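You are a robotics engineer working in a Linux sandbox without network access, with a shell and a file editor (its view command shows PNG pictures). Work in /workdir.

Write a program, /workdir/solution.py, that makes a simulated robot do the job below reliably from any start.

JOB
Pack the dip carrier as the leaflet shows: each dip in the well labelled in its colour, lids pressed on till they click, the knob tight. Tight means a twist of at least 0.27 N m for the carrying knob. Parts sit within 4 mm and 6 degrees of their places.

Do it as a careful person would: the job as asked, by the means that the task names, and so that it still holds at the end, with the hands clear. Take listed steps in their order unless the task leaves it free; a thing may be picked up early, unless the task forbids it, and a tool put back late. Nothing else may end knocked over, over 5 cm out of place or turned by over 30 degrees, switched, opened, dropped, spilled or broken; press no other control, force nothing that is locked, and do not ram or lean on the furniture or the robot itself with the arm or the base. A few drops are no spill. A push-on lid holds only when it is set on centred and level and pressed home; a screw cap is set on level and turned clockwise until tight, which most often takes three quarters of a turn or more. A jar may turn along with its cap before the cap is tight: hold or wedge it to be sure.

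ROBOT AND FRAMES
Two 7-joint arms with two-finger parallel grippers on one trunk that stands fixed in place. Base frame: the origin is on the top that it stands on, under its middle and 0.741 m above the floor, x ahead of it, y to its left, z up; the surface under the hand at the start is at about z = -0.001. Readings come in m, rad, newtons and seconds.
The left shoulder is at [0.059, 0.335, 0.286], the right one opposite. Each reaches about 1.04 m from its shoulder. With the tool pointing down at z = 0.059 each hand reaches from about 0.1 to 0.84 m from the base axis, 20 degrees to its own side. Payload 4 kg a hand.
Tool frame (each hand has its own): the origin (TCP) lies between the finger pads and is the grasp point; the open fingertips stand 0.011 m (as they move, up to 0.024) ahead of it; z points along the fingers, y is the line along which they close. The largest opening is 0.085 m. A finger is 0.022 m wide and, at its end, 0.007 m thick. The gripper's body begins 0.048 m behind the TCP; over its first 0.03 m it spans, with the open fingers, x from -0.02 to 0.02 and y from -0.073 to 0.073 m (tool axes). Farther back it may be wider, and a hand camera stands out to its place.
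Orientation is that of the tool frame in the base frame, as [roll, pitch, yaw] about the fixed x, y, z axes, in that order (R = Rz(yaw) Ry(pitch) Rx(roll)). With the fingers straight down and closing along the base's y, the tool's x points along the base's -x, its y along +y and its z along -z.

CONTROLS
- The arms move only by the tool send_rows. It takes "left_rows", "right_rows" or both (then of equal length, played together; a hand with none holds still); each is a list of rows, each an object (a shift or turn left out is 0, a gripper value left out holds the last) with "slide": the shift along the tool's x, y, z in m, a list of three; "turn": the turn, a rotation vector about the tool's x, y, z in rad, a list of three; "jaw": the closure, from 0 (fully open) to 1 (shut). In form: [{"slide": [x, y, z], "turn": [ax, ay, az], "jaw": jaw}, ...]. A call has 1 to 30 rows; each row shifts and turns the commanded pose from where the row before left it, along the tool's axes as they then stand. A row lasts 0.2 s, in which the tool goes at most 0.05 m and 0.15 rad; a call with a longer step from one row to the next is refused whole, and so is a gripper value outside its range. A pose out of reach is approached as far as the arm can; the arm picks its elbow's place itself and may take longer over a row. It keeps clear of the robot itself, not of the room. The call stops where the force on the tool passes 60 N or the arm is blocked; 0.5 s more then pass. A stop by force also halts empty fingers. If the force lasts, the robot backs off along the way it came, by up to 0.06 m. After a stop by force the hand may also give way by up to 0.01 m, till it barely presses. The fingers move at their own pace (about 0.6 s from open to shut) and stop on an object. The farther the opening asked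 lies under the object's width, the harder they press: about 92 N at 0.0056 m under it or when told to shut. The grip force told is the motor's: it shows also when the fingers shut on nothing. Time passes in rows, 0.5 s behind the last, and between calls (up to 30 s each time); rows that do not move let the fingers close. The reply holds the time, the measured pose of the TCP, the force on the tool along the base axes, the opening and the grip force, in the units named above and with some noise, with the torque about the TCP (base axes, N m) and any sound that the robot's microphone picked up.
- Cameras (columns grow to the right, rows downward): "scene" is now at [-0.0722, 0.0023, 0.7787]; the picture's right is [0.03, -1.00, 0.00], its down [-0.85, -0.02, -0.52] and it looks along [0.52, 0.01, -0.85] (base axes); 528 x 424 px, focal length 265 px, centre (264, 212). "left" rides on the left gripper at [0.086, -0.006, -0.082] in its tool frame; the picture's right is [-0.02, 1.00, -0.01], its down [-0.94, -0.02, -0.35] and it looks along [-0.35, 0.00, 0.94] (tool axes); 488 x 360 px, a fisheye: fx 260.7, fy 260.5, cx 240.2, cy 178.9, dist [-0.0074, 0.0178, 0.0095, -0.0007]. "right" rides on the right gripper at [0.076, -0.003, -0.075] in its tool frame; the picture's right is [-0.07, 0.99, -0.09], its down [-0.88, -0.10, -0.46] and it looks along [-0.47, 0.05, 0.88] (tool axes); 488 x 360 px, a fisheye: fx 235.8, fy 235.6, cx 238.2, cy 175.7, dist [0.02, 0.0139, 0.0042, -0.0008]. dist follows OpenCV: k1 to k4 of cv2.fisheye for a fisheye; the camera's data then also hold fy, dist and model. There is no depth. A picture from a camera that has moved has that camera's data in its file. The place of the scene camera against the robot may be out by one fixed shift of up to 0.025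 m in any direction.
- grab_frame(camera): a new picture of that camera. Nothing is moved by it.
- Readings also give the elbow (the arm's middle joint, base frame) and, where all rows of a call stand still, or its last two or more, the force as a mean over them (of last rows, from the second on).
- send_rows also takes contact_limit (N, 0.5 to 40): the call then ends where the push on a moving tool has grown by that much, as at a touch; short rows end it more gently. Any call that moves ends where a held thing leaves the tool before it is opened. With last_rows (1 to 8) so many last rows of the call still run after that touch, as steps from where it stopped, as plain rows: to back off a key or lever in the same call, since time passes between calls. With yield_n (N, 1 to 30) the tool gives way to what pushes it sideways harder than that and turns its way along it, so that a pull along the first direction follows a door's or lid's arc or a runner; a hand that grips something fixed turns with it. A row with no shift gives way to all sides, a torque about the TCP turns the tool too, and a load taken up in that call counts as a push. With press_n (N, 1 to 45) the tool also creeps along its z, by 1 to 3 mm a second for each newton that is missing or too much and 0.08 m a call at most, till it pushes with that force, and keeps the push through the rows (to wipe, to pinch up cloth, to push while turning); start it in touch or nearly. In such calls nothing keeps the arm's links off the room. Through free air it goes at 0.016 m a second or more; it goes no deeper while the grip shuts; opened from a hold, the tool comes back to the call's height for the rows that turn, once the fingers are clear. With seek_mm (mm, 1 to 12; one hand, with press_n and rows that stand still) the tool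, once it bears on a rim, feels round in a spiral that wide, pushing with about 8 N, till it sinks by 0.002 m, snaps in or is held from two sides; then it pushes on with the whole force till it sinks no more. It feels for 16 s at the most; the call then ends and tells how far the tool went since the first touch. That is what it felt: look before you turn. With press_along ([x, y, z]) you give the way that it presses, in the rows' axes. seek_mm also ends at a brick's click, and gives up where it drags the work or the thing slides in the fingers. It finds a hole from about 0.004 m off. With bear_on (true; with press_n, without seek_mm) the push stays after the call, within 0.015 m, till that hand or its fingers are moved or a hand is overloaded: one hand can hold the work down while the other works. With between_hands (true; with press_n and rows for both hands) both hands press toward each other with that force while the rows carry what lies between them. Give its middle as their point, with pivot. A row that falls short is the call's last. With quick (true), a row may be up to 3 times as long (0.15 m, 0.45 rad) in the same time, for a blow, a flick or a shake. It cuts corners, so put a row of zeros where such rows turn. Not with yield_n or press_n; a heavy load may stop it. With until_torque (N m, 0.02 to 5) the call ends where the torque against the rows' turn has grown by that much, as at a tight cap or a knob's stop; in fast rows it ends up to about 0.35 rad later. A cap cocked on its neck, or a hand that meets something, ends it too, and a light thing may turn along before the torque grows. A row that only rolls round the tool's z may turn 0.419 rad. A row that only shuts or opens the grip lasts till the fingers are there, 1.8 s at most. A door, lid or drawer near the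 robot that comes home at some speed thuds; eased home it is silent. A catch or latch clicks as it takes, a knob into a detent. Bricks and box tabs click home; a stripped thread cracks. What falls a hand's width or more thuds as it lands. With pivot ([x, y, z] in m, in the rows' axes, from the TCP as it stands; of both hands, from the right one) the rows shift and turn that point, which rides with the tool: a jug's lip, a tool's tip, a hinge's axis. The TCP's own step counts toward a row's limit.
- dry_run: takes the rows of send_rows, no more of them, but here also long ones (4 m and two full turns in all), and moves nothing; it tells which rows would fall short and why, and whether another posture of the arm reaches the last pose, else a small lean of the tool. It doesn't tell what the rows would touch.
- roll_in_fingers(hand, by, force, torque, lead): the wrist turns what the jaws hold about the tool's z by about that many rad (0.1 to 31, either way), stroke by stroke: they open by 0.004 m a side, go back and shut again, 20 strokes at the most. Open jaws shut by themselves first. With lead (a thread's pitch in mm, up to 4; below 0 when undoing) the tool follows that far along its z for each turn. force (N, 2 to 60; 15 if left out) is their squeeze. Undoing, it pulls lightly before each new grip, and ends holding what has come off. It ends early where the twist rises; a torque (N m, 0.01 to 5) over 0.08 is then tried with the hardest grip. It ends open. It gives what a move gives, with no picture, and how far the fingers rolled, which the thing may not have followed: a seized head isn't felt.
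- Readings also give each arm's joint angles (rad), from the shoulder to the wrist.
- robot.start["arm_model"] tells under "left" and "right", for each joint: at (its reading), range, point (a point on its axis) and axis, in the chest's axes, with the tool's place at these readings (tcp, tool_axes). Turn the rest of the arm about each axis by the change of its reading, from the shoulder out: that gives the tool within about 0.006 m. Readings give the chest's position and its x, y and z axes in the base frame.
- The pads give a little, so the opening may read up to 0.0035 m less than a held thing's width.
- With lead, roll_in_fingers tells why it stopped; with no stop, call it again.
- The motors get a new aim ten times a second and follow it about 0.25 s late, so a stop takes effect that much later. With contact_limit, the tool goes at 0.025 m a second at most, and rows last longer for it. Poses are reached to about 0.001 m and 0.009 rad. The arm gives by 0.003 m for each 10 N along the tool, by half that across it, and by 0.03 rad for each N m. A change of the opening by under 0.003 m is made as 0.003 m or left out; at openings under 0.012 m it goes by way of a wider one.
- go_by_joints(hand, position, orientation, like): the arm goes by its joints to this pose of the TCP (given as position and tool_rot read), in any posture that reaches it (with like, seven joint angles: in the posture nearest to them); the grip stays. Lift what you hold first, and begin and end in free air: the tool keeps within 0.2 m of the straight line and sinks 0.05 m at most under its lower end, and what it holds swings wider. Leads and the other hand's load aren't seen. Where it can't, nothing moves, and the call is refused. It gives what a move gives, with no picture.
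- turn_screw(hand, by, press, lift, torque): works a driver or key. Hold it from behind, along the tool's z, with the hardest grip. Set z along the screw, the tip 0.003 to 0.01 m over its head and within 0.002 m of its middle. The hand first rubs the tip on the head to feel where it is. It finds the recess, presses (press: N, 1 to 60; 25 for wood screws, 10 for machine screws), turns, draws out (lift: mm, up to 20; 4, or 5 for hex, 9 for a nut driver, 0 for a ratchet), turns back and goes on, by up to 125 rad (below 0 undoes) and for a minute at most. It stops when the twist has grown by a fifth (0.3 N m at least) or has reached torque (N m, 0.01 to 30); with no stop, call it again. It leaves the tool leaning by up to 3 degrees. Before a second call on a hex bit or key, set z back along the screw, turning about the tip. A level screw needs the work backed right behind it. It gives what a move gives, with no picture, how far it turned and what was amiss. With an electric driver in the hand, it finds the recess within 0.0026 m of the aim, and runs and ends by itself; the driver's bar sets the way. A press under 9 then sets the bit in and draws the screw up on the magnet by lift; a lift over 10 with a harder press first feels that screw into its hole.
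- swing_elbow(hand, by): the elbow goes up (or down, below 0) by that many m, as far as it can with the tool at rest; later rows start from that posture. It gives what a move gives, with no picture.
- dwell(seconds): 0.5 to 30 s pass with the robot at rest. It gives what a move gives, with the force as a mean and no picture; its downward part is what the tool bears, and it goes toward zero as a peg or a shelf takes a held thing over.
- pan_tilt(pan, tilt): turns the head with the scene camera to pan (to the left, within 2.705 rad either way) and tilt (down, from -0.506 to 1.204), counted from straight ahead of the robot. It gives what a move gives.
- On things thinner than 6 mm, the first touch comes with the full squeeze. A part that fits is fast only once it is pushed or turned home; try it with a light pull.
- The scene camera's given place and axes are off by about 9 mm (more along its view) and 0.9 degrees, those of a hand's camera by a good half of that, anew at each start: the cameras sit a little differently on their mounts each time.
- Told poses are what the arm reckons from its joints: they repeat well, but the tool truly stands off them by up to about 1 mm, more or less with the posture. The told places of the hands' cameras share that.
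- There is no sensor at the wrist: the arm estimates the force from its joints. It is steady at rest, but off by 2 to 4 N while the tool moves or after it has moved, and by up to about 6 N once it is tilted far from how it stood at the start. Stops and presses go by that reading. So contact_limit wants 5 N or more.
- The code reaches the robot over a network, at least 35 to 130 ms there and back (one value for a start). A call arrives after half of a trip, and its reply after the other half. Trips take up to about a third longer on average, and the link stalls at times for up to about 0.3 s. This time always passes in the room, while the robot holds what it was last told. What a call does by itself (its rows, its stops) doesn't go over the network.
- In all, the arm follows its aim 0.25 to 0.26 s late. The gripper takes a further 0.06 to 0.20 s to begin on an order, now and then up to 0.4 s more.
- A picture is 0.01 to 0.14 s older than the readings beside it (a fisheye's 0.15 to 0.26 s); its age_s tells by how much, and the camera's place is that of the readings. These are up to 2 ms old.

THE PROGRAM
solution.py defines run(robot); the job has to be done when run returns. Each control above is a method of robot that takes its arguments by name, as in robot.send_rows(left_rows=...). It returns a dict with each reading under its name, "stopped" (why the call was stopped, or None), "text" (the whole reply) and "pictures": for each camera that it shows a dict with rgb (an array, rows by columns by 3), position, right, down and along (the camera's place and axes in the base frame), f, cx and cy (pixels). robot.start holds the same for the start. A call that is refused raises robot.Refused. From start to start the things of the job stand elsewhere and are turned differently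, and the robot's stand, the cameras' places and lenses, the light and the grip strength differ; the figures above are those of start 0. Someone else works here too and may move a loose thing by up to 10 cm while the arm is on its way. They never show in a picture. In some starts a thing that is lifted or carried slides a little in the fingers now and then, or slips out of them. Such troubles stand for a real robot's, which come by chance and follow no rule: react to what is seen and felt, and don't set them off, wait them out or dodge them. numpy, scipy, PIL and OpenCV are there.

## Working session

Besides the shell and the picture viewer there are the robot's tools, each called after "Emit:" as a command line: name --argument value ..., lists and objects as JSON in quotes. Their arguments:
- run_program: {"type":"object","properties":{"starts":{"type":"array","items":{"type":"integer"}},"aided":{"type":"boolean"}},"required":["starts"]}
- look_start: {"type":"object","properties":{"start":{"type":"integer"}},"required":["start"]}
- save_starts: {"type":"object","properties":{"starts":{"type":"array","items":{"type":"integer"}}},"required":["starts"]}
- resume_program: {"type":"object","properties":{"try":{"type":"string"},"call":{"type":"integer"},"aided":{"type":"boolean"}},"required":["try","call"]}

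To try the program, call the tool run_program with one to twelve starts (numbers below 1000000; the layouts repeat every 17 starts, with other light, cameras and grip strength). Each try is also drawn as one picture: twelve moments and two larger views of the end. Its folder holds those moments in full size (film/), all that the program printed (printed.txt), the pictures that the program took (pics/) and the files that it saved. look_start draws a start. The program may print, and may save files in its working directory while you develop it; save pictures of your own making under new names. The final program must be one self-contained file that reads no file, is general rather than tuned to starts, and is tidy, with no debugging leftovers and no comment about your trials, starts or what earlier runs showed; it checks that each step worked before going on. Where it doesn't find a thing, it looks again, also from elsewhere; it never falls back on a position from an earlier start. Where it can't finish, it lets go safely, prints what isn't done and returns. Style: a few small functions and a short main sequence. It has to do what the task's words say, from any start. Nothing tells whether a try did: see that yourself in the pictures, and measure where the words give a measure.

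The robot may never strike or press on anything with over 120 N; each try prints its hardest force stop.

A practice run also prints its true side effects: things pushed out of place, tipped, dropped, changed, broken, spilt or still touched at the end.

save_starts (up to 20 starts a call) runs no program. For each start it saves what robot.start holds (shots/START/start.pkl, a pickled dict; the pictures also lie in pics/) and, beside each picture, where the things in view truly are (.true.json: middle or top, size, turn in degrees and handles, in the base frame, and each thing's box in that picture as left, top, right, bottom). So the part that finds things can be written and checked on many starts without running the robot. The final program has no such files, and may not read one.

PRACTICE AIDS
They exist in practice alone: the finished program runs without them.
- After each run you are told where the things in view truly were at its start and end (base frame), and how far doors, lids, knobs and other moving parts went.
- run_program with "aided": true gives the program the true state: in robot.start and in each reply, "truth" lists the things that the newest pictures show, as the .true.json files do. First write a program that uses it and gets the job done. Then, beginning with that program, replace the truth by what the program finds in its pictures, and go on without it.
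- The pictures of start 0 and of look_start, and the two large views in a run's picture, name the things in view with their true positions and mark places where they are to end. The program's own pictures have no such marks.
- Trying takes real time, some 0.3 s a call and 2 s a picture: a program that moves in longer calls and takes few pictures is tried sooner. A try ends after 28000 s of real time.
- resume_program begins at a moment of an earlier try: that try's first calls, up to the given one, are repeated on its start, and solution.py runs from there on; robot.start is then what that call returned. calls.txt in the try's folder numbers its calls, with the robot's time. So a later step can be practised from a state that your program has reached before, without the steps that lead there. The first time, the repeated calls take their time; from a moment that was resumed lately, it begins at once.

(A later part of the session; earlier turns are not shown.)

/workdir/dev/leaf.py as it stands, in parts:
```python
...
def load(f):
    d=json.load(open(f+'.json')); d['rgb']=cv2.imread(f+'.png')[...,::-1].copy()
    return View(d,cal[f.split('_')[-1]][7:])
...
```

```bash
cd /workdir && ls && cat src/a_base.py src/c_arm.py
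```

```text
dev
pics
runs
shots
solution.py
src
start0
tools_truth.py
"""Pack the dip carrier: dips into their wells, lids on, keeper disc on the stud, knob tight.

Every part is round, so each is found and measured by fitting circles to the edges that the hand cameras see.
Lengths are in metres, for a set of nominal size; the set's real size is measured on the carrier.
"""
from dataclasses import dataclass, field, replace

import cv2
import numpy as np
from scipy.optimize import least_squares, linear_sum_assignment
from scipy.spatial.transform import Rotation

UP = np.array([0.0, 0.0, 1.0])
FINGERS_DOWN = np.diag([1.0, -1.0, -1.0])
WRIST_TO_TCP = 0.31
FULL_OPENING = 0.085
IMPOSSIBLE = 100.0  # the cost of a pose that cannot be taken

# The carrier; heights count from its top face.
CARRIER_RADIUS, CARRIER_THICKNESS = 0.1187, 0.019
WELL_CIRCLE, WELL_RADIUS, LABEL_CIRCLE = 0.070, 0.0217, 0.107
STUD_TOP = 0.0562


@dataclass(frozen=True)
class Kind:
    """The shape of a part. Depths count down from the middle of its top."""
    name: str
    radius: float
    height: float
    grip_radius: float
    grip_depth: float    # where the pads touch it
    finger_depth: float  # how far down the fingertips may go
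    seat: float          # its top above the carrier when it has been set on


POT = Kind("dip", 0.0244, 0.0350, 0.0242, 0.001, 0.0160, 0.0224)
LID = Kind("lid", 0.0273, 0.0098, 0.0272, 0.004, 0.0083, 0.0275)
DISC = Kind("keeper disc", 0.0535, 0.0157, 0.0146, 0.005, 0.0100, 0.0423)
KNOB = Kind("knob", 0.0186, 0.0392, 0.0183, 0.011, 0.0260, 0.0897)


class Setback(Exception):
    """A step did not work."""


# ---------------------------------------------------------------- geometry

def rot(vector):
    return Rotation.from_rotvec(vector).as_matrix()


def turn_between(a, b):
    """The rotation vector, in the axes a, that turns them into the axes b."""
    return Rotation.from_matrix(a.T @ b).as_rotvec()


def wrap(angle):
    return (angle + np.pi) % (2 * np.pi) - np.pi


def level(angle):
    """The level unit vector(s) at this bearing."""
    return np.stack([np.cos(angle), np.sin(angle), np.zeros_like(angle)], -1)


def bearing(vector):
    return np.arctan2(vector[..., 1], vector[..., 0])


def norm(vector):
    return np.linalg.norm(vector, axis=-1)


def tilt_to(axis):
    """The smallest rotation that takes the vertical to this axis."""
    hinge = np.cross(UP, axis)
    return rot(hinge / (norm(hinge) + 1e-12) * np.arctan2(norm(hinge), axis[2]))


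def fingertip(opening):
    """How far the fingertips stand ahead of the TCP: they swing on parallel links."""
    return 0.0248 - 0.052 + np.sqrt(0.052 ** 2 - (opening / 2 - 0.0085) ** 2)


@dataclass(eq=False)
class Part:
    kind: Kind
    scale: float
    top: np.ndarray
    axis: np.ndarray = field(default_factory=UP.copy)
    colour: str = ""

    @property
    def name(self):
        return f"{self.colour} {self.kind.name}".strip()

    @property
    def width(self):
        return 2 * self.kind.grip_radius * self.scale


@dataclass
class Carrier:
    centre: np.ndarray
    yaw: float
    scale: float

    def outward(self, well):
        return level(self.yaw + well * np.pi / 3)

    def point(self, well=None, height=0.0):
        """A point over the middle of a well, or over the stud."""
        aside = 0.0 if well is None else WELL_CIRCLE * self.outward(well)
        return self.centre + self.scale * (aside + height * UP)


@dataclass
class Hold:
    """Where a point and an axis through it lie in the tool's frame."""
    offset: np.ndarray
    axis: np.ndarray

    @staticmethod
    def leaning(offset, lean):
        """A positive lean lifts the camera's side of the hand."""
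        return Hold(np.array(offset, float), np.array([np.sin(lean), 0.0, -np.cos(lean)]))

    @staticmethod
    def grasping(part, lean):
        """The deepest grip on a part that keeps the fingertips' lower corners off what lies under them."""
        kind, shift = part.kind, -0.008 * np.sin(lean)
        room = (kind.finger_depth - kind.grip_depth) * part.scale - (0.011 - abs(shift)) * abs(np.sin(lean))
        hold = Hold.leaning([shift, 0, fingertip(part.width) - min(0.011, room / np.cos(lean))], lean)
        return replace(hold, offset=hold.offset + kind.grip_depth * part.scale * hold.axis)

    def pose(self, point, heading, axis=UP):
        """The tool pose(s) that bring the held point and axis there, with the camera toward the heading(s)."""
        axes = tilt_to(axis) @ rot(np.multiply.outer(heading, UP)) @ tilt_to(FINGERS_DOWN @ self.axis).T @ FINGERS_DOWN
        return point - axes @ self.offset, axes


def hand_points(opening):
    """Points on the outside of the fingers, their links, the gripper's body and the camera, in the tool's frame."""
    tip, half = fingertip(opening), opening / 2
    fingers = [(x * wide, side * (half + out), tip - back)
               for wide, out, back in [(0.011, 0.007, 0), (0.011, 0.015, 0.022), (0.02, 0.033, 0.045)]
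               for x in (-1, 0, 1) for side in (-1, 1)]
    links = [(x, y, -0.048) for x in (-0.02, 0.02) for y in (-0.073, 0.073)]
    body = [(*0.045 * level(a)[:2], z) for a in np.arange(8) * np.pi / 4 for z in (-0.055, -0.18, -WRIST_TO_TCP)]
    camera = [(x, y, z) for x, z in [(0.06, -0.066), (0.102, -0.07), (0.102, -0.115)] for y in (-0.048, -0.016, 0.016, 0.048)]
    return np.array(fingers + links + body + camera)


# ---------------------------------------------------------------- moving one arm

class Arm:
    """One arm with its gripper and camera. `aim` is the pose that the rows have commanded so far."""

    def __init__(self, robot, side):
        self.robot, self.side, self.reply = robot, side, robot.start
        self.shoulder = np.add(robot.start["chest position"], robot.start["arm_model"][side]["point"][1])
        self.aim = self.pose
        self.mount = np.zeros(6)  # shift and turn of the camera against its told place
        self.heard = ""
        self.parked = False

    def read(self, name):
        return self.reply[f"{self.side}_{name}"]

    @property
    def pose(self):
        return np.array(self.read("position")), Rotation.from_euler("xyz", self.read("tool_rot")).as_matrix()

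    def picture(self):
        return View(self.robot.grab_frame(camera=self.side)["pictures"][self.side], self)

    def send(self, rows, **options):
        """Play rows. Returns whether a limit among the options ended them; any other stop is a setback."""
        for first in range(0, len(rows), 30):
            self.reply = self.robot.send_rows(**{f"{self.side}_rows": rows[first:first + 30]}, **options)
            lines = self.reply["text"].splitlines()
            self.heard += " ".join(line for line in lines if line.startswith("heard"))
            stop = self.reply["stopped"] or next((line for line in lines if "out of reach" in line), None)
            if stop and "asked" in stop:
                return True
            if stop:
                self.aim = self.pose
                raise Setback(stop)
        return False

    def follow(self, poses, opening=None, settle=False, **options):
        """Go through poses, one row each; `settle` lets the arm come to rest, as for a picture."""
        rows = [{"slide": (a[1].T @ (b[0] - a[0])).tolist(), "turn": turn_between(a[1], b[1]).tolist()}
                for a, b in zip([self.aim] + poses, poses)]
        if opening is not None:
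            rows[0]["jaw"] = max(0.0, 1 - opening / FULL_OPENING)
        self.aim = poses[-1]
        stopped = self.send(rows + [{}] * 2 * settle, **options)
        if settle and not stopped:
            (told, told_axes), (real, real_axes) = self.aim, self.pose
            trust = 1.0 if norm(real - told) > 0.003 else 0.3
            self.aim = told + trust * (real - told), told_axes @ rot(0.2 * turn_between(told_axes, real_axes))
        return stopped

    def line(self, position, axes=None, step=0.03, **options):
        start, start_axes = self.aim
        turn = np.zeros(3) if axes is None else turn_between(start_axes, axes)
        count = int(max(norm(position - start) / step, norm(turn) / 0.14)) + 1
        shares = np.arange(1, count + 1) / count
        return self.follow([(start + t * (position - start), start_axes @ rot(t * turn)) for t in shares], **options)

    def rise(self, by, **options):
        return self.line(self.aim[0] + by * UP, **options)

    def feel_down(self, by, force=6.0, step=0.003):
        """Sink until something is touched. Returns how far the tool went."""
        start, axes = self.aim
        if self.rise(-by, step=step, contact_limit=force):
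            self.aim = np.append(start[:2], self.pose[0][2]), axes
        return start[2] - self.aim[0][2]

    def jaws(self, opening):
        self.send([{"jaw": float(np.clip(1 - opening / FULL_OPENING, 0, 1))}, {}])

    def polar(self, position, axes):
        """A pose as the wrist's distance and bearing from the shoulder, the TCP's height, the wrist's twist, the lean."""
        wrist = position - WRIST_TO_TCP * axes[..., 2] - self.shoulder
        upright = Rotation.from_matrix(axes @ FINGERS_DOWN)
        heading = 2 * np.arctan2(*upright.as_quat()[..., 2:].T)
        lean = (Rotation.from_rotvec(np.multiply.outer(-heading, UP)) * upright).as_rotvec()
        return np.array([norm(wrist[..., :2]), bearing(wrist), position[..., 2], wrap(heading - bearing(wrist)), *lean.T[:2]])

    def from_polar(self, distance, azimuth, height, twist, *lean):
        axes = rot((azimuth + twist) * UP) @ rot([*lean, 0]) @ FINGERS_DOWN
        position = self.shoulder + distance * level(azimuth) + WRIST_TO_TCP * axes[:, 2]
        return np.append(position[:2], height), axes

    def arc(self, pose, height):
        """Poses that lead up to a height, round the shoulder and down to a pose, never through the wrist's end stop."""
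        start, end = self.polar(*self.aim), self.polar(*pose)
        twist = self.read("joint angles")[6] * (-1 if self.side == "left" else 1)
        start[3] = twist + wrap(start[3] - twist) if abs(start[3]) > 2.6 else start[3]
        stations = np.array([start, start, end, end])
        stations[1:3, 2] = np.maximum(stations[1:3, 2], height)
        above = stations[1:3, 2] + WRIST_TO_TCP - self.shoulder[2]
        stations[1:3, 0] = np.minimum(stations[1:3, 0], np.sqrt(0.722 ** 2 - above ** 2))
        poses = []
        for a, b in zip(stations, stations[1:]):
            out, round_, up, twist, *lean = b - a
            way = norm([out, round_ * max(a[0], b[0]), up]) + WRIST_TO_TCP * (
                norm(lean) + abs(round_ + twist) * max(norm(a[4:]), norm(b[4:])))
            count = int(np.ceil(max(way / 0.04, (np.hypot(round_ + twist, norm(lean))) / 0.125) - 1e-6))
            poses += [self.from_polar(*(a + (b - a) * (i + 1) / count)) for i in range(count)]
        return poses or [pose]
```

```bash
cd /workdir && cat src/d_plan.py dev/aided.py
```

```text
# ---------------------------------------------------------------- the bench and the ways over it

@dataclass
class Stance:
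    """An arm's way to stand at a point."""
    arm: Arm
    hold: Hold
    heading: float
    cost: float

    def pose(self, point, axis=UP):
        return self.hold.pose(point, self.heading, axis)


class Bench:
    """What is known of the things on the bench, and collision-free moves among them."""

    def __init__(self, robot):
        self.robot = robot
        self.arms = [Arm(robot, "left"), Arm(robot, "right")]
        self.carrier = None
        self.back = None   # the level direction from the carrier toward the leaflet
        self.boards = {}   # for each kind of part, the middle of the board that it is laid out on
        self.wells = {}    # for each colour, the number of its well
        self.parts = []
        self.done = []

    def obstacles(self, without=()):
        """Upright cylinders as rows of x, y, top and radius."""
        carrier = self.carrier
        rows = [(*carrier.centre, CARRIER_RADIUS * carrier.scale), (*carrier.point(None, STUD_TOP), 0.006), (0, 0, 1, 0.06)]
        rows += [(*arm.shoulder, 0.05) for arm in self.arms]
        for part in self.parts:
            if part not in without:
                radius = part.kind.radius * part.scale
                rows.append((*(part.top + radius * norm(part.axis[:2]) * UP), radius))
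        return np.array(rows)

    def clearance(self, positions, axes, opening, without=()):
        """For each tool pose, the hand's room toward things on the bench, and toward the leaflet and the wall."""
        points = positions[:, None] + hand_points(opening) @ np.swapaxes(axes, 1, 2)
        things = self.obstacles(without)
        apart = points[:, :, None] - things[:, :3]
        room = np.maximum(norm(apart[..., :2]) - things[:, 3], apart[..., 2]).min((1, 2))
        relative = points - self.carrier.centre
        beside = np.clip(abs(relative @ np.cross(UP, self.back)) - 0.26, 0, 0.06)
        limit = np.minimum(0.158 + 0.53 * relative[..., 2] + beside, 0.34)
        return room, (limit - relative @ self.back).min(1)

    def stance(self, arm, hold, point, axis=UP, opening=FULL_OPENING, without=(), twist=None):
        """The heading at which an arm stands best at a point: within reach, clear, and near a wished twist."""
        headings = np.arange(48) * np.pi / 24
        positions, axes = hold.pose(point, headings, axis)
        reach = norm(positions - WRIST_TO_TCP * axes[..., 2] - arm.shoulder)
        twists = arm.polar(positions, axes)[3]
        room, room_behind = self.clearance(positions, axes, opening, without)
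        cost = (0.15 * twists ** 2 if twist is None else abs(twists - twist)) + 3 * abs(hold.axis[0])
        cost += norm(axes[:, :2, 2]) + 15 * abs(axes[:, 2, 1])
        cost += 300 * np.maximum(0.012 - room, 0) + 100 * np.maximum(0.03 - room_behind, 0)
        cost += 40 * np.maximum(0.28 - reach, 0) + 40 * np.maximum(reach - 0.69, 0)
        cost += IMPOSSIBLE * ((reach < 0.255) | (reach > 0.712) | (abs(twists) > 2.5) | (room < 0) | (room_behind < -0.01))
        return Stance(arm, hold, headings[cost.argmin()], cost.min())

    def travel(self, arm, pose, opening=None, height=0.15):
        """Take a hand to a pose by way of a height, or higher where that is needed to pass the leaflet."""
        self.make_way(arm, pose[0])
        for extra in (0, 0.04, 0.08, 0.14):
            path = arm.arc(pose, height + extra)
            _, room = self.clearance(*map(np.array, zip(arm.aim, *path)), FULL_OPENING)
            if room.min() >= min(0.02, room[0], room[-1]):
                break
        arm.follow(path, opening, settle=True)

    def make_way(self, arm, point):
        """Get the other arm out of the way of this one."""
        other = self.arms[arm is self.arms[0]]
        if not other.parked or norm((other.aim[0] - point)[:2]) < 0.25:
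            self.park(other, point)
        arm.parked = False

    def park(self, arm, away_from):
        """Fold an arm high up, as far from a point as it can be without leaving the space over the work."""
        poses = [arm.from_polar(0.2, azimuth, 0.42, 0, 0, 0) for azimuth in np.linspace(-1.8, 1.8, 25)]
        cameras = np.array([position + 0.1 * axes[:, 0] for position, axes in poses])
        relative = cameras - self.carrier.centre
        outside = np.maximum(abs(relative @ np.cross(UP, self.back)) - 0.58, relative @ self.back - 0.18)
        pose = poses[np.argmax(norm((cameras - away_from)[:, :2]) - 10 * np.maximum(outside, 0))]
        arm.follow(arm.arc(pose, 0.26), settle=True)
        arm.parked = True

    def look(self, arm, point, offset, lean=0.0, twist=None, opening=FULL_OPENING):
        """Take a picture with a point at an offset in the tool's frame, leaning as wished as far as reach allows."""
        leans = lean + np.array([0, 0.15, -0.15, 0.3, -0.3, 0.45, -0.45, 0.6, -0.6, -0.8])
        stances = [self.stance(arm, Hold.leaning(offset, each), point, twist=twist) for each in leans]
        costs = [s.cost - 4 * abs(np.sin(each)) + 6 * abs(each - lean) for s, each in zip(stances, leans)]
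        pose = stances[np.argmin(costs)].pose(point)
        near = norm(pose[0] - arm.aim[0]) < 0.12 and norm(turn_between(arm.aim[1], pose[1])) < 0.5
        self.travel(arm, pose, opening, 0.12 if near else 0.15)
        return arm.picture()


import pickle
np.set_printoptions(precision=4, suppress=True, linewidth=200)
LOG=[]; TRUTH={}; TAG=['']
class View:
    def __init__(s, pic, arm):
        d=dict(pic); d.update(tag=TAG[0],hand=arm.side,p=arm.pose[0],R=arm.pose[1],width=arm.read('grip_width'),q=arm.read('joint angles'),truth=arm.robot.truth,elbow=arm.read('elbow')); LOG.append(d); s.d=d
class Spy:
    def __init__(s,r): s.r=r; s.start=r.start; s.Refused=r.Refused; s.truth=r.start.get('truth')
    def __getattr__(s,n):
        def f(**k):
            o=getattr(s.r,n)(**k)
            if n=='grab_frame': s.truth=o.get('truth')
            else:
                ex=[l[:150] for l in o['text'].split('\n') if not l.startswith(('time_s','left_','right_','chest','head','left joints','right joints')) and 'asked' not in l]
                if ex: print('   [%.0f]'%o['time_s'],ex)
            return o
        return f
def run(robot):
    try: run2(Spy(robot))
    finally: pickle.dump(LOG,open('views.pkl','wb'))
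def tname(part): return {'dip':part.name,'lid':'dip lid','keeper disc':'keeper disc','knob':'carrying knob'}[part.kind.name]
def tget(robot,name,p=None):
    T=[t for t in robot.truth if t['name']==name]
    if T: return min(T,key=lambda t: 0 if p is None else norm(np.array(t['centre'])-p))
def run2(robot):
    B=Bench(robot); L,Rr=B.arms; TAG[0]='start'
    for a in B.arms: View(robot.start['pictures'][a.side],a)
    ALL=list(robot.truth); TAG[0]='lookout'
    for a in B.arms:
        a.follow(a.arc(a.from_polar(0.2,a.polar(*a.aim)[1],0.34,0,0,-0.4),0.32),settle=True); a.picture(); ALL+=robot.truth
    C=[t for t in ALL if t['name']=='dip carrier'][-1]; s=C['size'][0]/0.239
    def upd():
        C2=tget(robot,'dip carrier')
        if C2: 
            n=Carrier(np.r_[C2['centre'][:2],C2['foot_top_z'][0]+0.019*s],np.radians(C2['yaw']+30),s)
            if norm(n.centre-B.carrier.centre)>0.003: print('CARRIER MOVED',n.centre-B.carrier.centre)
            B.carrier=n
    B.carrier=Carrier(np.r_[C['centre'][:2],C['foot_top_z'][0]+0.019*s],np.radians(C['yaw']+30),s)
    P=np.mean([t['centre'] for t in ALL if t['name'].endswith(' dip') or 'disc' in t['name']],0);Q=np.mean([t['centre'] for t in ALL if t['name']=='dip lid' or 'knob' in t['name']],0)
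    B.back=level(bearing(P-Q)-np.pi/2); B.wells=dict(chili=0,mustard=1,herb=2,curry=3,barbecue=4,garlic=5)
    side=np.cross(UP,B.back); ALL=[]
    for a,sg in ((Rr,-1),(L,1)):
        TAG[0]='cal'
        for tw,lean,off in [(-2,0,(.03,0,.17)),(-1.6,.35,(.03,.07,.13)),(-.8,-.3,(.04,-.06,.14)),(0,0,(.03,.07,.11)),(.8,.35,(.03,-.07,.13)),(1.6,-.3,(.04,.06,.14)),(2,0,(.03,-.07,.11))]:
            B.look(a,B.carrier.centre,off,lean,tw); upd()
        TAG[0]='survey'; b=B.carrier.centre+0.28*sg*side
        for u,v in ((-1,-1),(1,-1),(1,1),(-1,1)):
            B.look(a,b+0.08*u*B.back+0.08*v*sg*side,(0.02,0,0.19),0.15); ALL+=robot.truth
    boards={t['name']:t for t in ALL if 'board' in t['name']}
    def setpose(part,t):
        ax=UP.copy(); c=np.array(t['centre'])
        if t['tilt']>3:
            bd=boards['dip pot board' if part.kind in(POT,DISC) else 'dip lid board']; Rb=rot(np.radians(bd['yaw'])*UP); d=Rb.T@(c-bd['centre']); e=np.maximum(abs(d[:2])-np.array(bd['size'][:2])/2+0.003,1e-6)*np.sign(d[:2])
            o=Rb@np.r_[e/norm(e),0]; tl=np.radians(t['tilt']); ax=np.cos(tl)*UP+np.sin(tl)*o
        part.axis=ax; part.top=c+ax*part.kind.height*s/2
    for t in ALL[::-1]:
        n=t['name']; kind=POT if n.endswith(' dip') else {'dip lid':LID,'keeper disc':DISC,'carrying knob':KNOB}.get(n)
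        if kind is None: continue
        p=Part(kind,s,None,colour=n[:-4] if kind is POT else ''); setpose(p,t)
        if not any(o.name==p.name and (kind is not LID or norm(o.top-p.top)<0.03) for o in B.parts): B.parts.append(p)
    print(len(B.parts),'parts')
    cols=list(B.wells)
    for kind,arm in ((POT,L),(LID,Rr),(DISC,L),(KNOB,Rr)):
        for i,part in enumerate(sorted([p for p in B.parts if p.kind is kind],key=lambda p:-norm(p.top-arm.shoulder))[:6]):
          for attempt in range(3):
           try:
            well=B.wells[part.colour] if kind is POT else i if kind is LID else None
            under=[p for p in B.parts if kind is LID and p.kind is POT and p.colour==cols[i]]
            def see():
                t=tget(robot,tname(part),part.top); old=part.top
                if t is None: raise Setback('not seen')
                setpose(part,t)
                if norm(old-part.top)>0.005: print('MOVED',part.name,TAG[0],part.top-old,t['tilt']); raise Setback('moved')
            TAG[0]='close '+kind.name
            B.look(arm,part.top,(0.04,0.05,0.09)); see(); B.look(arm,part.top,(0.04,-0.05,0.09),twist=arm.polar(*arm.aim)[3]); see()
            op=part.width+0.012; goal=B.carrier.point(well,kind.seat); opts=[]
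            for lean in np.arange(-0.7,0.71,0.1):
                h=Hold.grasping(part,lean); opts.append((B.stance(arm,h,part.top,part.axis,op,[part]),B.stance(arm,h,goal,UP,op,[part]+under),lean))
            g,pl,lean=min(opts,key=lambda o:o[0].cost+o[1].cost)
            print(part.name,'r %.2f tilt %.0f lean %.1f cost %.1f %.1f'%(norm((part.top-arm.shoulder)[:2]),np.degrees(np.arccos(part.axis[2])),lean,g.cost,pl.cost))
            TAG[0]='hover '+kind.name
            B.travel(arm,g.pose(part.top+0.04*UP,part.axis),FULL_OPENING,0.12); arm.picture(); see()
            arm.line(*g.pose(part.top+0.025*UP,part.axis),opening=op,settle=True)
            d=arm.feel_down(0.025,8,0.005)
            arm.jaws(part.width-0.0035); w=arm.read('grip_width'); f=arm.read('gripper_force')
            TAG[0]='lifted '+kind.name
            arm.rise(0.03,step=0.01,settle=True); arm.picture()
            TAG[0]='over '+kind.name
            p,R=pl.pose(goal+(0.075 if kind is POT else 0.05)*UP); B.travel(arm,(p-0.04*level(pl.heading),R)); arm.picture(); upd()
            p,R=arm.pose; t=tget(robot,tname(part),p); h=g.hold
            inh=R.T@(np.array(t['centre'])-p)+h.axis*kind.height*s/2-h.offset
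            if norm(inh)>0.0015: pl.hold=replace(h,offset=h.offset+inh)
            goal=B.carrier.point(well,kind.seat)
            if under: goal[:2]=tget(robot,under[0].name)['centre'][:2]
            up={POT:0.022,LID:0.012,DISC:0.036,KNOB:0.012}[kind]
            arm.line(*pl.pose(goal+0.05*UP),settle=True); arm.line(*pl.pose(goal+up*UP),settle=True); TAG[0]='near '+kind.name; arm.picture()
            err=arm.pose[0]-pl.pose(goal+up*UP)[0]
            arm.heard=''; d2=arm.feel_down(up+0.006)
            arm.jaws(op-0.002); arm.rise(0.035,settle=True,step=0.015); TAG[0]='placed '+kind.name; arm.picture()
            t2=tget(robot,tname(part),goal); part.top=goal; part.axis=UP
            print('   down %.4f w %.4f/%.4f f %.0f inhand'%(d,w,part.width,f),(inh*1e3).round(1),t['tilt'],'err',(err*1e3).round(1),'seat %.1f'%((up-d2)*1e3),'end',((t2['centre']+UP*kind.height*s/2-goal)*1e3).round(1),t2['tilt'],'el %.2f'%arm.read('elbow')[2])
            if kind is LID and 'snap' not in arm.heard:
                st=min((B.stance(arm,Hold.leaning([0,0,fingertip(0.02)],l),goal,opening=0.02,without=under+[part],twist=arm.polar(*arm.aim)[3]) for l in (0,.1,.2,-.1,-.2)),key=lambda s:s.cost)
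                B.travel(arm,st.pose(goal+0.03*UP),0.02,0.09); arm.rise(-0.022); arm.feel_down(0.014)
                for k in range(8):
                    if 'snap' in arm.heard or arm.read('force')[2]>42: break
                    arm.rise(-0.004,step=0.002)
                print('   pressed',k,arm.read('force'),'snap' in arm.heard); arm.rise(0.004*k+0.02,step=0.01)
            break
           except Setback as e:
            print('SETBACK',part.name,TAG[0],e,arm.read('joint angles')); TAG[0]='setback'; arm.send([{}]*5); arm.picture(); print(tget(robot,tname(part),arm.pose[0]))
    TAG[0]='end'; B.look(Rr,B.carrier.centre,(0.03,0,0.17)); print(tget(robot,'carrying knob'))
```

```bash
cd /workdir && cat dev/vis0.py dev/cal0.py dev/mont.py tools_truth.py; ls runs runs/013_start19 dev
```

```text
import numpy as np, cv2, pickle
from scipy.spatial.transform import Rotation as Rot
from scipy.optimize import least_squares
np.set_printoptions(precision=4, suppress=True, linewidth=200)
UP = np.array([0, 0, 1.])
def rot(v): return Rot.from_rotvec(v).as_matrix()
def flat(a): return np.array([np.cos(a), np.sin(a), 0.])
class View:
    def __init__(s, pic, mount=None):
        s.d = pic; s.rgb = pic['rgb'].astype(np.float32)
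        s.p0 = np.array(pic['position']); s.A0 = np.array([pic['right'], pic['down'], pic['along']]).T
        s.f = np.array([pic['f'], pic.get('fy', pic['f'])]); s.c = np.array([pic['cx'], pic['cy']]); s.k = pic.get('dist')
        s.mount(np.zeros(6) if mount is None else mount)
    def mount(s, m):
        s.p = s.p0 + s.A0 @ m[:3]; s.A = s.A0 @ rot(m[3:6]); s.fs = 1+m[6] if len(m) > 6 else 1; s.dc = m[7:9]*100 if len(m) > 7 else 0
    def project(s, X):
        q = (X - s.p) @ s.A
        if s.k is None: return q[..., :2]/q[..., 2:]*s.f + s.c
        r = np.hypot(q[..., 0], q[..., 1]) + 1e-12; t = np.arctan2(r, q[..., 2]); t2 = t*t
        d = t*(1+t2*(s.k[0]+t2*(s.k[1]+t2*(s.k[2]+t2*s.k[3]))))
        return q[..., :2]*(d/r)[..., None]*s.f*s.fs + s.c + s.dc
    def sample(s, uv):
        return cv2.remap(s.rgb, uv.astype(np.float32), None, cv2.INTER_CUBIC)
    def top(s, c, half, res):
        g = np.arange(-half, half+res/2, res); X = np.stack(np.meshgrid(-g, -g, [0.], indexing='ij'), -1)[:, :, 0]+c
        return s.sample(s.project(X))
def ring(c, r, n=48, axis=UP, a=None):
    a = np.arange(n)*2*np.pi/n if a is None else a
    u = np.cross([0, 1., 0], axis); u /= np.linalg.norm(u); v = np.cross(axis, u)
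    return c + r*(np.cos(a)[:, None]*u+np.sin(a)[:, None]*v)
def edges(v, P, reach):
    uv = v.project(P); t = np.roll(uv, -1, 0)-np.roll(uv, 1, 0); n = t[:, ::-1]*[1, -1]; n /= np.linalg.norm(n, axis=1)[:, None]
    o = np.arange(-reach-1, reach+1.01, 0.25)
    S = v.sample(uv[:, None]+o[None, :, None]*n[:, None]); G = np.linalg.norm(S[:, 6:]-S[:, :-6], axis=2); o = o[3:-3]
    i = G[:, 1:-1].argmax(1)+1; k = np.arange(len(i)); a, b, c = G[k, i-1], G[k, i], G[k, i+1]
    ok = (b >= a) & (b >= c) & (b > 8) & (uv > reach+2).all(1) & (uv < np.array([488, 360])-reach-3).all(1)
    off = o[i]+0.25*0.5*(a-c)/np.minimum(a-2*b+c, -1e-6)*ok
    return uv+off[:, None]*n, n, ok*np.minimum(b/30, 1)
def draw(v, rings, sc=2):
    im = cv2.resize(v.d['rgb'], None, fx=sc, fy=sc, interpolation=cv2.INTER_CUBIC)[..., ::-1].copy()
    for P in rings:
        for u in (v.project(P)+0.5)*sc-0.5:
            x, y = np.round(u).astype(int)
            if 0 <= x < im.shape[1] and 0 <= y < im.shape[0]: im[y, x] = (255, 0, 255)
    return im
import sys; sys.path.insert(0,'dev')
from vis0 import *
D=pickle.load(open(sys.argv[1]+'/views.pkl','rb'))
T=[t for t in D[0]['truth'] if t['name']=='dip carrier'][0]; print(T)
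def model(x):
    c=x[:3]
    return [ring(c,x[4],120)]+[ring(c+x[5]*flat(x[3]+k*np.pi/3),x[6],32) for k in range(6)]
out={}
for h in ('left','right'):
  for nm in (6,):
    V=[View(d) for d in D if d['hand']==h and d['tag']=='cal']
    s=T['size'][0]/.244
    x=np.r_[T['centre'][:2],T['foot_top_z'][0]+0.02*s,np.radians(T['yaw']+30),.122*s,.07*s,.0205*s,np.zeros(nm)]
    for reach in (12,8,5,3,2,2):
        for v in V: v.mount(x[7:])
        E=[[np.concatenate(z) for z in zip(*[edges(v,P,reach) for P in model(x)])] for v in V]
        def res(x):
            P=np.concatenate(model(x)); r=[]
            for v,(uv,n,w) in zip(V,E):
                v.mount(x[7:]); r.append(((v.project(P)-uv)*n).sum(1)*w)
            return np.concatenate(r)
        x=least_squares(res,x,loss='cauchy',f_scale=reach/5,x_scale=0.001).x
    r=res(x).reshape(len(V),-1)
    print(h,x[:7],np.degrees(x[3]).round(1),x[7:], np.median(abs(r),1).round(2))
  out[h]=x
  if h=='left':
    cv2.imwrite('pics/m.png',np.vstack([np.hstack([v.top(x[:3],.135,.0006) for v in V[i:i+3]]) for i in (1,4)])[...,::-1])
pickle.dump(out,open(sys.argv[1]+'/cal.pkl','wb'))
import sys,cv2,numpy as np
out,cols,sc=sys.argv[1],int(sys.argv[2]),float(sys.argv[3])
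ims=[]
for f in sys.argv[4:]:
    i=cv2.imread(f); 
    if ims: i=cv2.resize(i,ims[0].shape[1::-1],interpolation=cv2.INTER_CUBIC if sc>=1 else cv2.INTER_AREA)
    else: i=cv2.resize(i,None,fx=sc,fy=sc,interpolation=cv2.INTER_CUBIC if sc>=1 else cv2.INTER_AREA)
    cv2.putText(i,f.split('/')[-1][:-4],(3,12),0,0.4,(0,255,255),1); ims.append(i)
while len(ims)%cols: ims.append(ims[0]*0)
cv2.imwrite(out,np.vstack([np.hstack(ims[i:i+cols]) for i in range(0,len(ims),cols)]))
import json,glob
def truth(s):
    out={}
    for c in ['scene','left','right']:
        for t in json.load(open(f'shots/{s}/pics/000_{c}.true.json'))['things']:
            out[(t['name'],tuple(t['centre']))]=t
    return list(out.values())
dev:
aided.py
cal0.py
e1.py
e2.py
e3.py
e4.py
e5.py
e6.py
e7.py
e8.py
geo.py
leaf.py
lib0.py
lib1.py
mont.py
vis0.py

runs:
002_start1
003_start1
006_start3
007_start1
008_start1
009_start1
010_start1
011_start1
012_start1
013_start19

runs/013_start19:
calls.txt
film
film.png
pics
printed.txt
solution.py
views.pkl
```

```bash
cd /workdir && cat runs/013_start19/printed.txt | cut -c1-260 | head -100; python3 -c "
import pickle
D=pickle.load(open('runs/013_start19/views.pkl','rb'))
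print([(i,d['tag'],d['hand'][0]) for i,d in enumerate(D)])
print(D[5].keys()); print(D[5]['truth'][:3])
"
```

```text
CARRIER MOVED [-0.067 -0.012  0.   ]
14 parts
curry dip r 0.33 tilt 0 lean -0.0 cost 4.5 0.0
   down 0.0250 w 0.0515/0.0529 f 9 inhand [-2.8  1.6  3. ] 6 err [-0.6  0.7 -0.2] seat 1.5 end [ 0.1 -0.4 -0.1] 0 el 0.68
chili dip r 0.23 tilt 0 lean -0.1 cost 1.2 0.4
   down 0.0250 w 0.0515/0.0529 f 9 inhand [-0.4 -0.7  1.2] 0 err [ 0.8 -0.1  0.6] seat 1.1 end [ 0.9  0.4 -0.1] 0 el 0.63
garlic dip r 0.18 tilt 0 lean -0.3 cost 1.2 1.3
   down 0.0250 w 0.0515/0.0529 f 8 inhand [ 0.6 -0.4  0.2] 0 err [-1.1 -0.  -0.1] seat 0.2 end [ 0.4  0.4 -0.1] 0 el 0.61
mustard dip r 0.16 tilt 0 lean -0.4 cost 1.6 1.7
   down 0.0250 w 0.0512/0.0529 f 8 inhand [0.3 0.3 1.1] 0 err [ 0.3 -0.1  0.2] seat 0.3 end [ 0.5 -1.  -0.1] 0 el 0.61
herb dip r 0.12 tilt 0 lean -0.5 cost 2.2 2.8
   down 0.0250 w 0.0515/0.0529 f 8 inhand [ 0.3 -0.6  0.7] 0 err [-0.3  0.1  0.2] seat 0.6 end [-0.4  0.6 -0.1] 0 el 0.63
barbecue dip r 0.11 tilt 0 lean -0.6 cost 2.3 3.0
   down 0.0250 w 0.0515/0.0529 f 8 inhand [ 1.  -0.8  0.4] 0 err [-0.7 -0.   0.1] seat 0.4 end [ 0.5 -0.  -0.1] 0 el 0.58
lid r 0.32 tilt 0 lean -0.2 cost 4.5 0.8
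   down 0.0250 w 0.0596/0.0594 f 23 inhand [ 0.2 -0.1  0.1] 0 err [-0.3 -0.1 -0.1] seat 0.0 end [ 1.   0.  -0.4] 0 el 0.59
   [341] ['heard: snap']
   pressed 4 [-6.4, -5.0, 37.6] True
lid r 0.25 tilt 0 lean 0.1 cost 1.4 1.0
   down 0.0250 w 0.0591/0.0594 f 22 inhand [-0.8  0.2  0.2] 0 err [ 0.3 -0.2 -0.1] seat 0.8 end [ 1.   0.  -0.4] 0 el 0.56
   [378] ['heard: snap']
   pressed 3 [-2.9, -5.4, 26.3] True
lid r 0.24 tilt 0 lean -0.1 cost 0.4 1.0
   [396] ['stopped in row 5 (right hand): the held thing left the tool; the commanded pose is now the measured one']
SETBACK lid lifted lid stopped in row 5 (right hand): the held thing left the tool; the commanded pose is now the measured one [-0.677, 0.55, -0.679, 2.368, 0.688, 0.534, -0.703]
{'name': 'dip lid', 'centre': [0.301, -0.373, 0.012], 'size': [0.06, 0.06, 0.011], 'yaw': -141.0, 'tilt': 0, 'foot_top_z': [0.006, 0.017]}
lid r 0.24 tilt 0 lean -0.1 cost 0.4 1.0
   down 0.0250 w 0.0596/0.0594 f 22 inhand [-0.9 -0.4  0.9] 0 err [ 0.4  0.3 -0.2] seat 0.6 end [ 1.   0.  -0.4] 0 el 0.53
   [437] ['heard: snap']
   pressed 5 [0.5, -7.6, 38.9] True
lid r 0.22 tilt 0 lean -0.2 cost 0.8 0.8
   down 0.0250 w 0.0591/0.0594 f 17 inhand [ 0.2  1.  -0.1] 0 err [0.7 0.1 0. ] seat -0.4 end [ 1.   0.  -0.4] 0 el 0.57
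   [476] ['heard: snap']
   pressed 4 [-0.9, -7.1, 34.0] True
   [477] ['stopped in row 4 (right hand): the held thing left the tool; the commanded pose is now the measured one']
SETBACK lid placed lid stopped in row 4 (right hand): the held thing left the tool; the commanded pose is now the measured one [0.826, 0.716, -0.803, 1.911, 0.702, 0.82, -0.96]
{'name': 'dip lid', 'centre': [0.147, 0.075, 0.041], 'size': [0.06, 0.06, 0.011], 'yaw': 140.0, 'tilt': 0, 'foot_top_z': [0.036, 0.046]}
lid r 0.42 tilt 0 lean -0.2 cost 1.0 0.8
   down 0.0250 w 0.0596/0.0594 f 22 inhand [-0.4  0.3  0.5] 0 err [-0.   0.9  0.4] seat 11.7 end [ 9.  22.  -4.4] 95 el 0.60
   pressed 5 [-7.8, -9.3, 47.3] False
   [509] ['stopped in row 5 (right hand): the held thing left the tool; the commanded pose is now the measured one']
SETBACK lid placed lid stopped in row 5 (right hand): the held thing left the tool; the commanded pose is now the measured one [0.826, 0.625, -0.805, 2.028, 0.654, 0.764, -0.984]
{'name': 'dip lid', 'centre': [0.136, 0.059, 0.037], 'size': [0.06, 0.06, 0.011], 'yaw': 155.0, 'tilt': 97, 'foot_top_z': [0.003, 0.072]}
MOVED lid close lid [ 0.008   0.0262 -0.0114] 97
SETBACK lid close lid moved [1.143, 0.539, -0.452, 1.799, 0.298, 0.873, -2.122]
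{'name': 'dip lid', 'centre': [0.136, 0.059, 0.037], 'size': [0.06, 0.06, 0.011], 'yaw': 155.0, 'tilt': 97, 'foot_top_z': [0.003, 0.072]}
lid r 0.17 tilt 0 lean -0.3 cost 1.5 2.5
CARRIER MOVED [-0.008 -0.015  0.   ]
   down 0.0250 w 0.0596/0.0594 f 22 inhand [0.1 0.1 0.7] 0 err [ 0.7 -0.4 -0. ] seat -0.0 end [ 0.   0.  -0.4] 0 el 0.64
   [552] ['heard: snap']
   pressed 3 [-0.3, -4.1, 27.6] True
lid r 0.11 tilt 13 lean -0.7 cost 3.3 2.7
   down 0.0250 w 0.0596/0.0594 f 17 inhand [ 0.5  0.4 -0.8] 4 err [ 0.  -0.2  0.2] seat 1.2 end [ 1.  -1.  -0.4] 0 el 0.62
   [591] ['heard: snap']
   pressed 4 [-2.8, -4.4, 38.7] True
keeper disc r 0.31 tilt 0 lean -0.0 cost 107.6 0.0
   down 0.0250 w 0.0316/0.0319 f 22 inhand [-0.3 -0.4 -0.3] 0 err [ 0.1  0.4 -0.4] seat 5.0 end [0.  0.  5.6] 6 el 0.67
knob r 0.32 tilt 0 lean -0.0 cost 105.8 0.0
   down 0.0250 w 0.0403/0.0400 f 22 inhand [-0.5  0.1 -0.4] 0 err [ 0.  -0.4 -0.5] seat 0.1 end [ 0.  -1.   0.7] 0 el 0.68
{'name': 'carrying knob', 'centre': [0.187, -0.001, 0.095], 'size': [0.041, 0.041, 0.043], 'yaw': -103.0, 'tilt': 0, 'foot_top_z': [0.073, 0.116]}
[(0, 'start', 'l'), (1, 'start', 'r'), (2, 'lookout', 'l'), (3, 'lookout', 'r'), (4, 'cal', 'r'), (5, 'cal', 'r'), (6, 'cal', 'r'), (7, 'cal', 'r'), (8, 'cal', 'r'), (9, 'cal', 'r'), (10, 'cal', 'r'), (11, 'survey', 'r'), (12, 'survey', 'r'), (13, 'survey', 'r'), (14, 'survey', 'r'), (15, 'cal', 'l'), (16, 'cal', 'l'), (17, 'cal', 'l'), (18, 'cal', 'l'), (19, 'cal', 'l'), (20, 'cal', 'l'), (21, 'cal', 'l'), (22, 'survey', 'l'), (23, 'survey', 'l'), (24, 'survey', 'l'), (25, 'survey', 'l'), (26, 'close dip', 'l'), (27, 'close dip', 'l'), (28, 'hover dip', 'l'), (29, 'lifted dip', 'l'), (30, 'over dip', 'l'), (31, 'near dip', 'l'), (32, 'placed dip', 'l'), (33, 'close dip', 'l'), (34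, 'close dip', 'l'), (35, 'hover dip', 'l'), (36, 'lifted dip', 'l'), (37, 'over dip', 'l'), (38, 'near dip', 'l'), (39, 'placed dip', 'l'), (40, 'close dip', 'l'), (41, 'close dip', 'l'), (42, 'hover dip', 'l'), (43, 'lifted dip', 'l'), (44, 'over dip', 'l'), (45, 'near dip', 'l'), (46, 'placed dip', 'l'), (47, 'close dip', 'l'), (48, 'close dip', 'l'), (49, 'hover dip', 'l'), (50, 'lifted dip', 'l'), (51, 'over dip', 'l'), (52, 'near dip', 'l'), (53, 'placed dip', 'l'), (54, 'close dip', 'l'), (55, 'close dip', 'l'), (56, 'hover dip', 'l'), (57, 'lifted dip', 'l'), (58, 'over dip', 'l'), (59, 'near dip', 'l'), (60, 'placed dip', 'l'), (61, 'close dip', 'l'), (62, 'close dip', 'l'), (63, 'hover dip', 'l'), (64, 'lifted dip', 'l'), (65, 'over dip', 'l'), (66, 'near dip', 'l'), (67, 'placed dip', 'l'), (68, 'close lid', 'r'), (69, 'close lid', 'r'), (70, 'hover lid', 'r'), (71, 'lifted lid', 'r'), (72, 'over lid', 'r'), (73, 'near lid', 'r'), (74, 'placed lid', 'r'), (75, 'close lid', 'r'), (76, 'close lid', 'r'), (77, 'hover lid', 'r'), (78, 'lifted lid', 'r'), (79, 'over lid', 'r'), (80, 'near lid', 'r'), (81, 'placed lid', 'r'), (82, 'close lid', 'r'), (83, 'close lid', 'r'), (84, 'hover lid', 'r'), (85, 'setback', 'r'), (86, 'close lid', 'r'), (87, 'close lid', 'r'), (88, 'hover lid', 'r'), (89, 'lifted lid', 'r'), (90, 'over lid', 'r'), (91, 'near lid', 'r'), (92, 'placed lid', 'r'), (93, 'close lid', 'r'), (94, 'close lid', 'r'), (95, 'hover lid', 'r'), (96, 'lifted lid', 'r'), (97, 'over lid', 'r'), (98, 'near lid', 'r'), (99, 'placed lid', 'r'), (100, 'setback', 'r'), (101, 'close lid', 'r'), (102, 'close lid', 'r'), (103, 'hover lid', 'r'), (104, 'lifted lid', 'r'), (105, 'over lid', 'r'), (106, 'near lid', 'r'), (107, 'placed lid', 'r'), (108, 'setback', 'r'), (109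, 'close lid', 'r'), (110, 'setback', 'r'), (111, 'close lid', 'r'), (112, 'close lid', 'r'), (113, 'hover lid', 'r'), (114, 'lifted lid', 'r'), (115, 'over lid', 'r'), (116, 'near lid', 'r'), (117, 'placed lid', 'r'), (118, 'close lid', 'r'), (119, 'close lid', 'r'), (120, 'hover lid', 'r'), (121, 'lifted lid', 'r'), (122, 'over lid', 'r'), (123, 'near lid', 'r'), (124, 'placed lid', 'r'), (125, 'close keeper disc', 'l'), (126, 'close keeper disc', 'l'), (127, 'hover keeper disc', 'l'), (128, 'lifted keeper disc', 'l'), (129, 'over keeper disc', 'l'), (130, 'near keeper disc', 'l'), (131, 'placed keeper disc', 'l'), (132, 'close knob', 'r'), (133, 'close knob', 'r'), (134, 'hover knob', 'r'), (135, 'lifted knob', 'r'), (136, 'over knob', 'r'), (137, 'near knob', 'r'), (138, 'placed knob', 'r'), (139, 'end', 'r')]
dict_keys(['position', 'right', 'down', 'along', 'f', 'cx', 'cy', 'fy', 'dist', 'model', 'age_s', 'rgb', 'tag', 'hand', 'p', 'R', 'width', 'q', 'truth', 'elbow'])
[{'name': 'dip carrier', 'centre': [0.195, 0.014, 0.038], 'size': [0.261, 0.261, 0.082], 'yaw': -81.0, 'tilt': 0, 'foot_top_z': [-0.003, 0.079]}, {'name': 'barbecue dip', 'centre': [0.154, 0.282, 0.026], 'size': [0.053, 0.053, 0.038], 'yaw': 153.0, 'tilt': 0, 'foot_top_z': [0.006, 0.045]}, {'name': 'garlic dip', 'centre': [0.24, 0.308, 0.026], 'size': [0.053, 0.053, 0.038], 'yaw': 89.0, 'tilt': 0, 'foot_top_z': [0.006, 0.045]}]
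```

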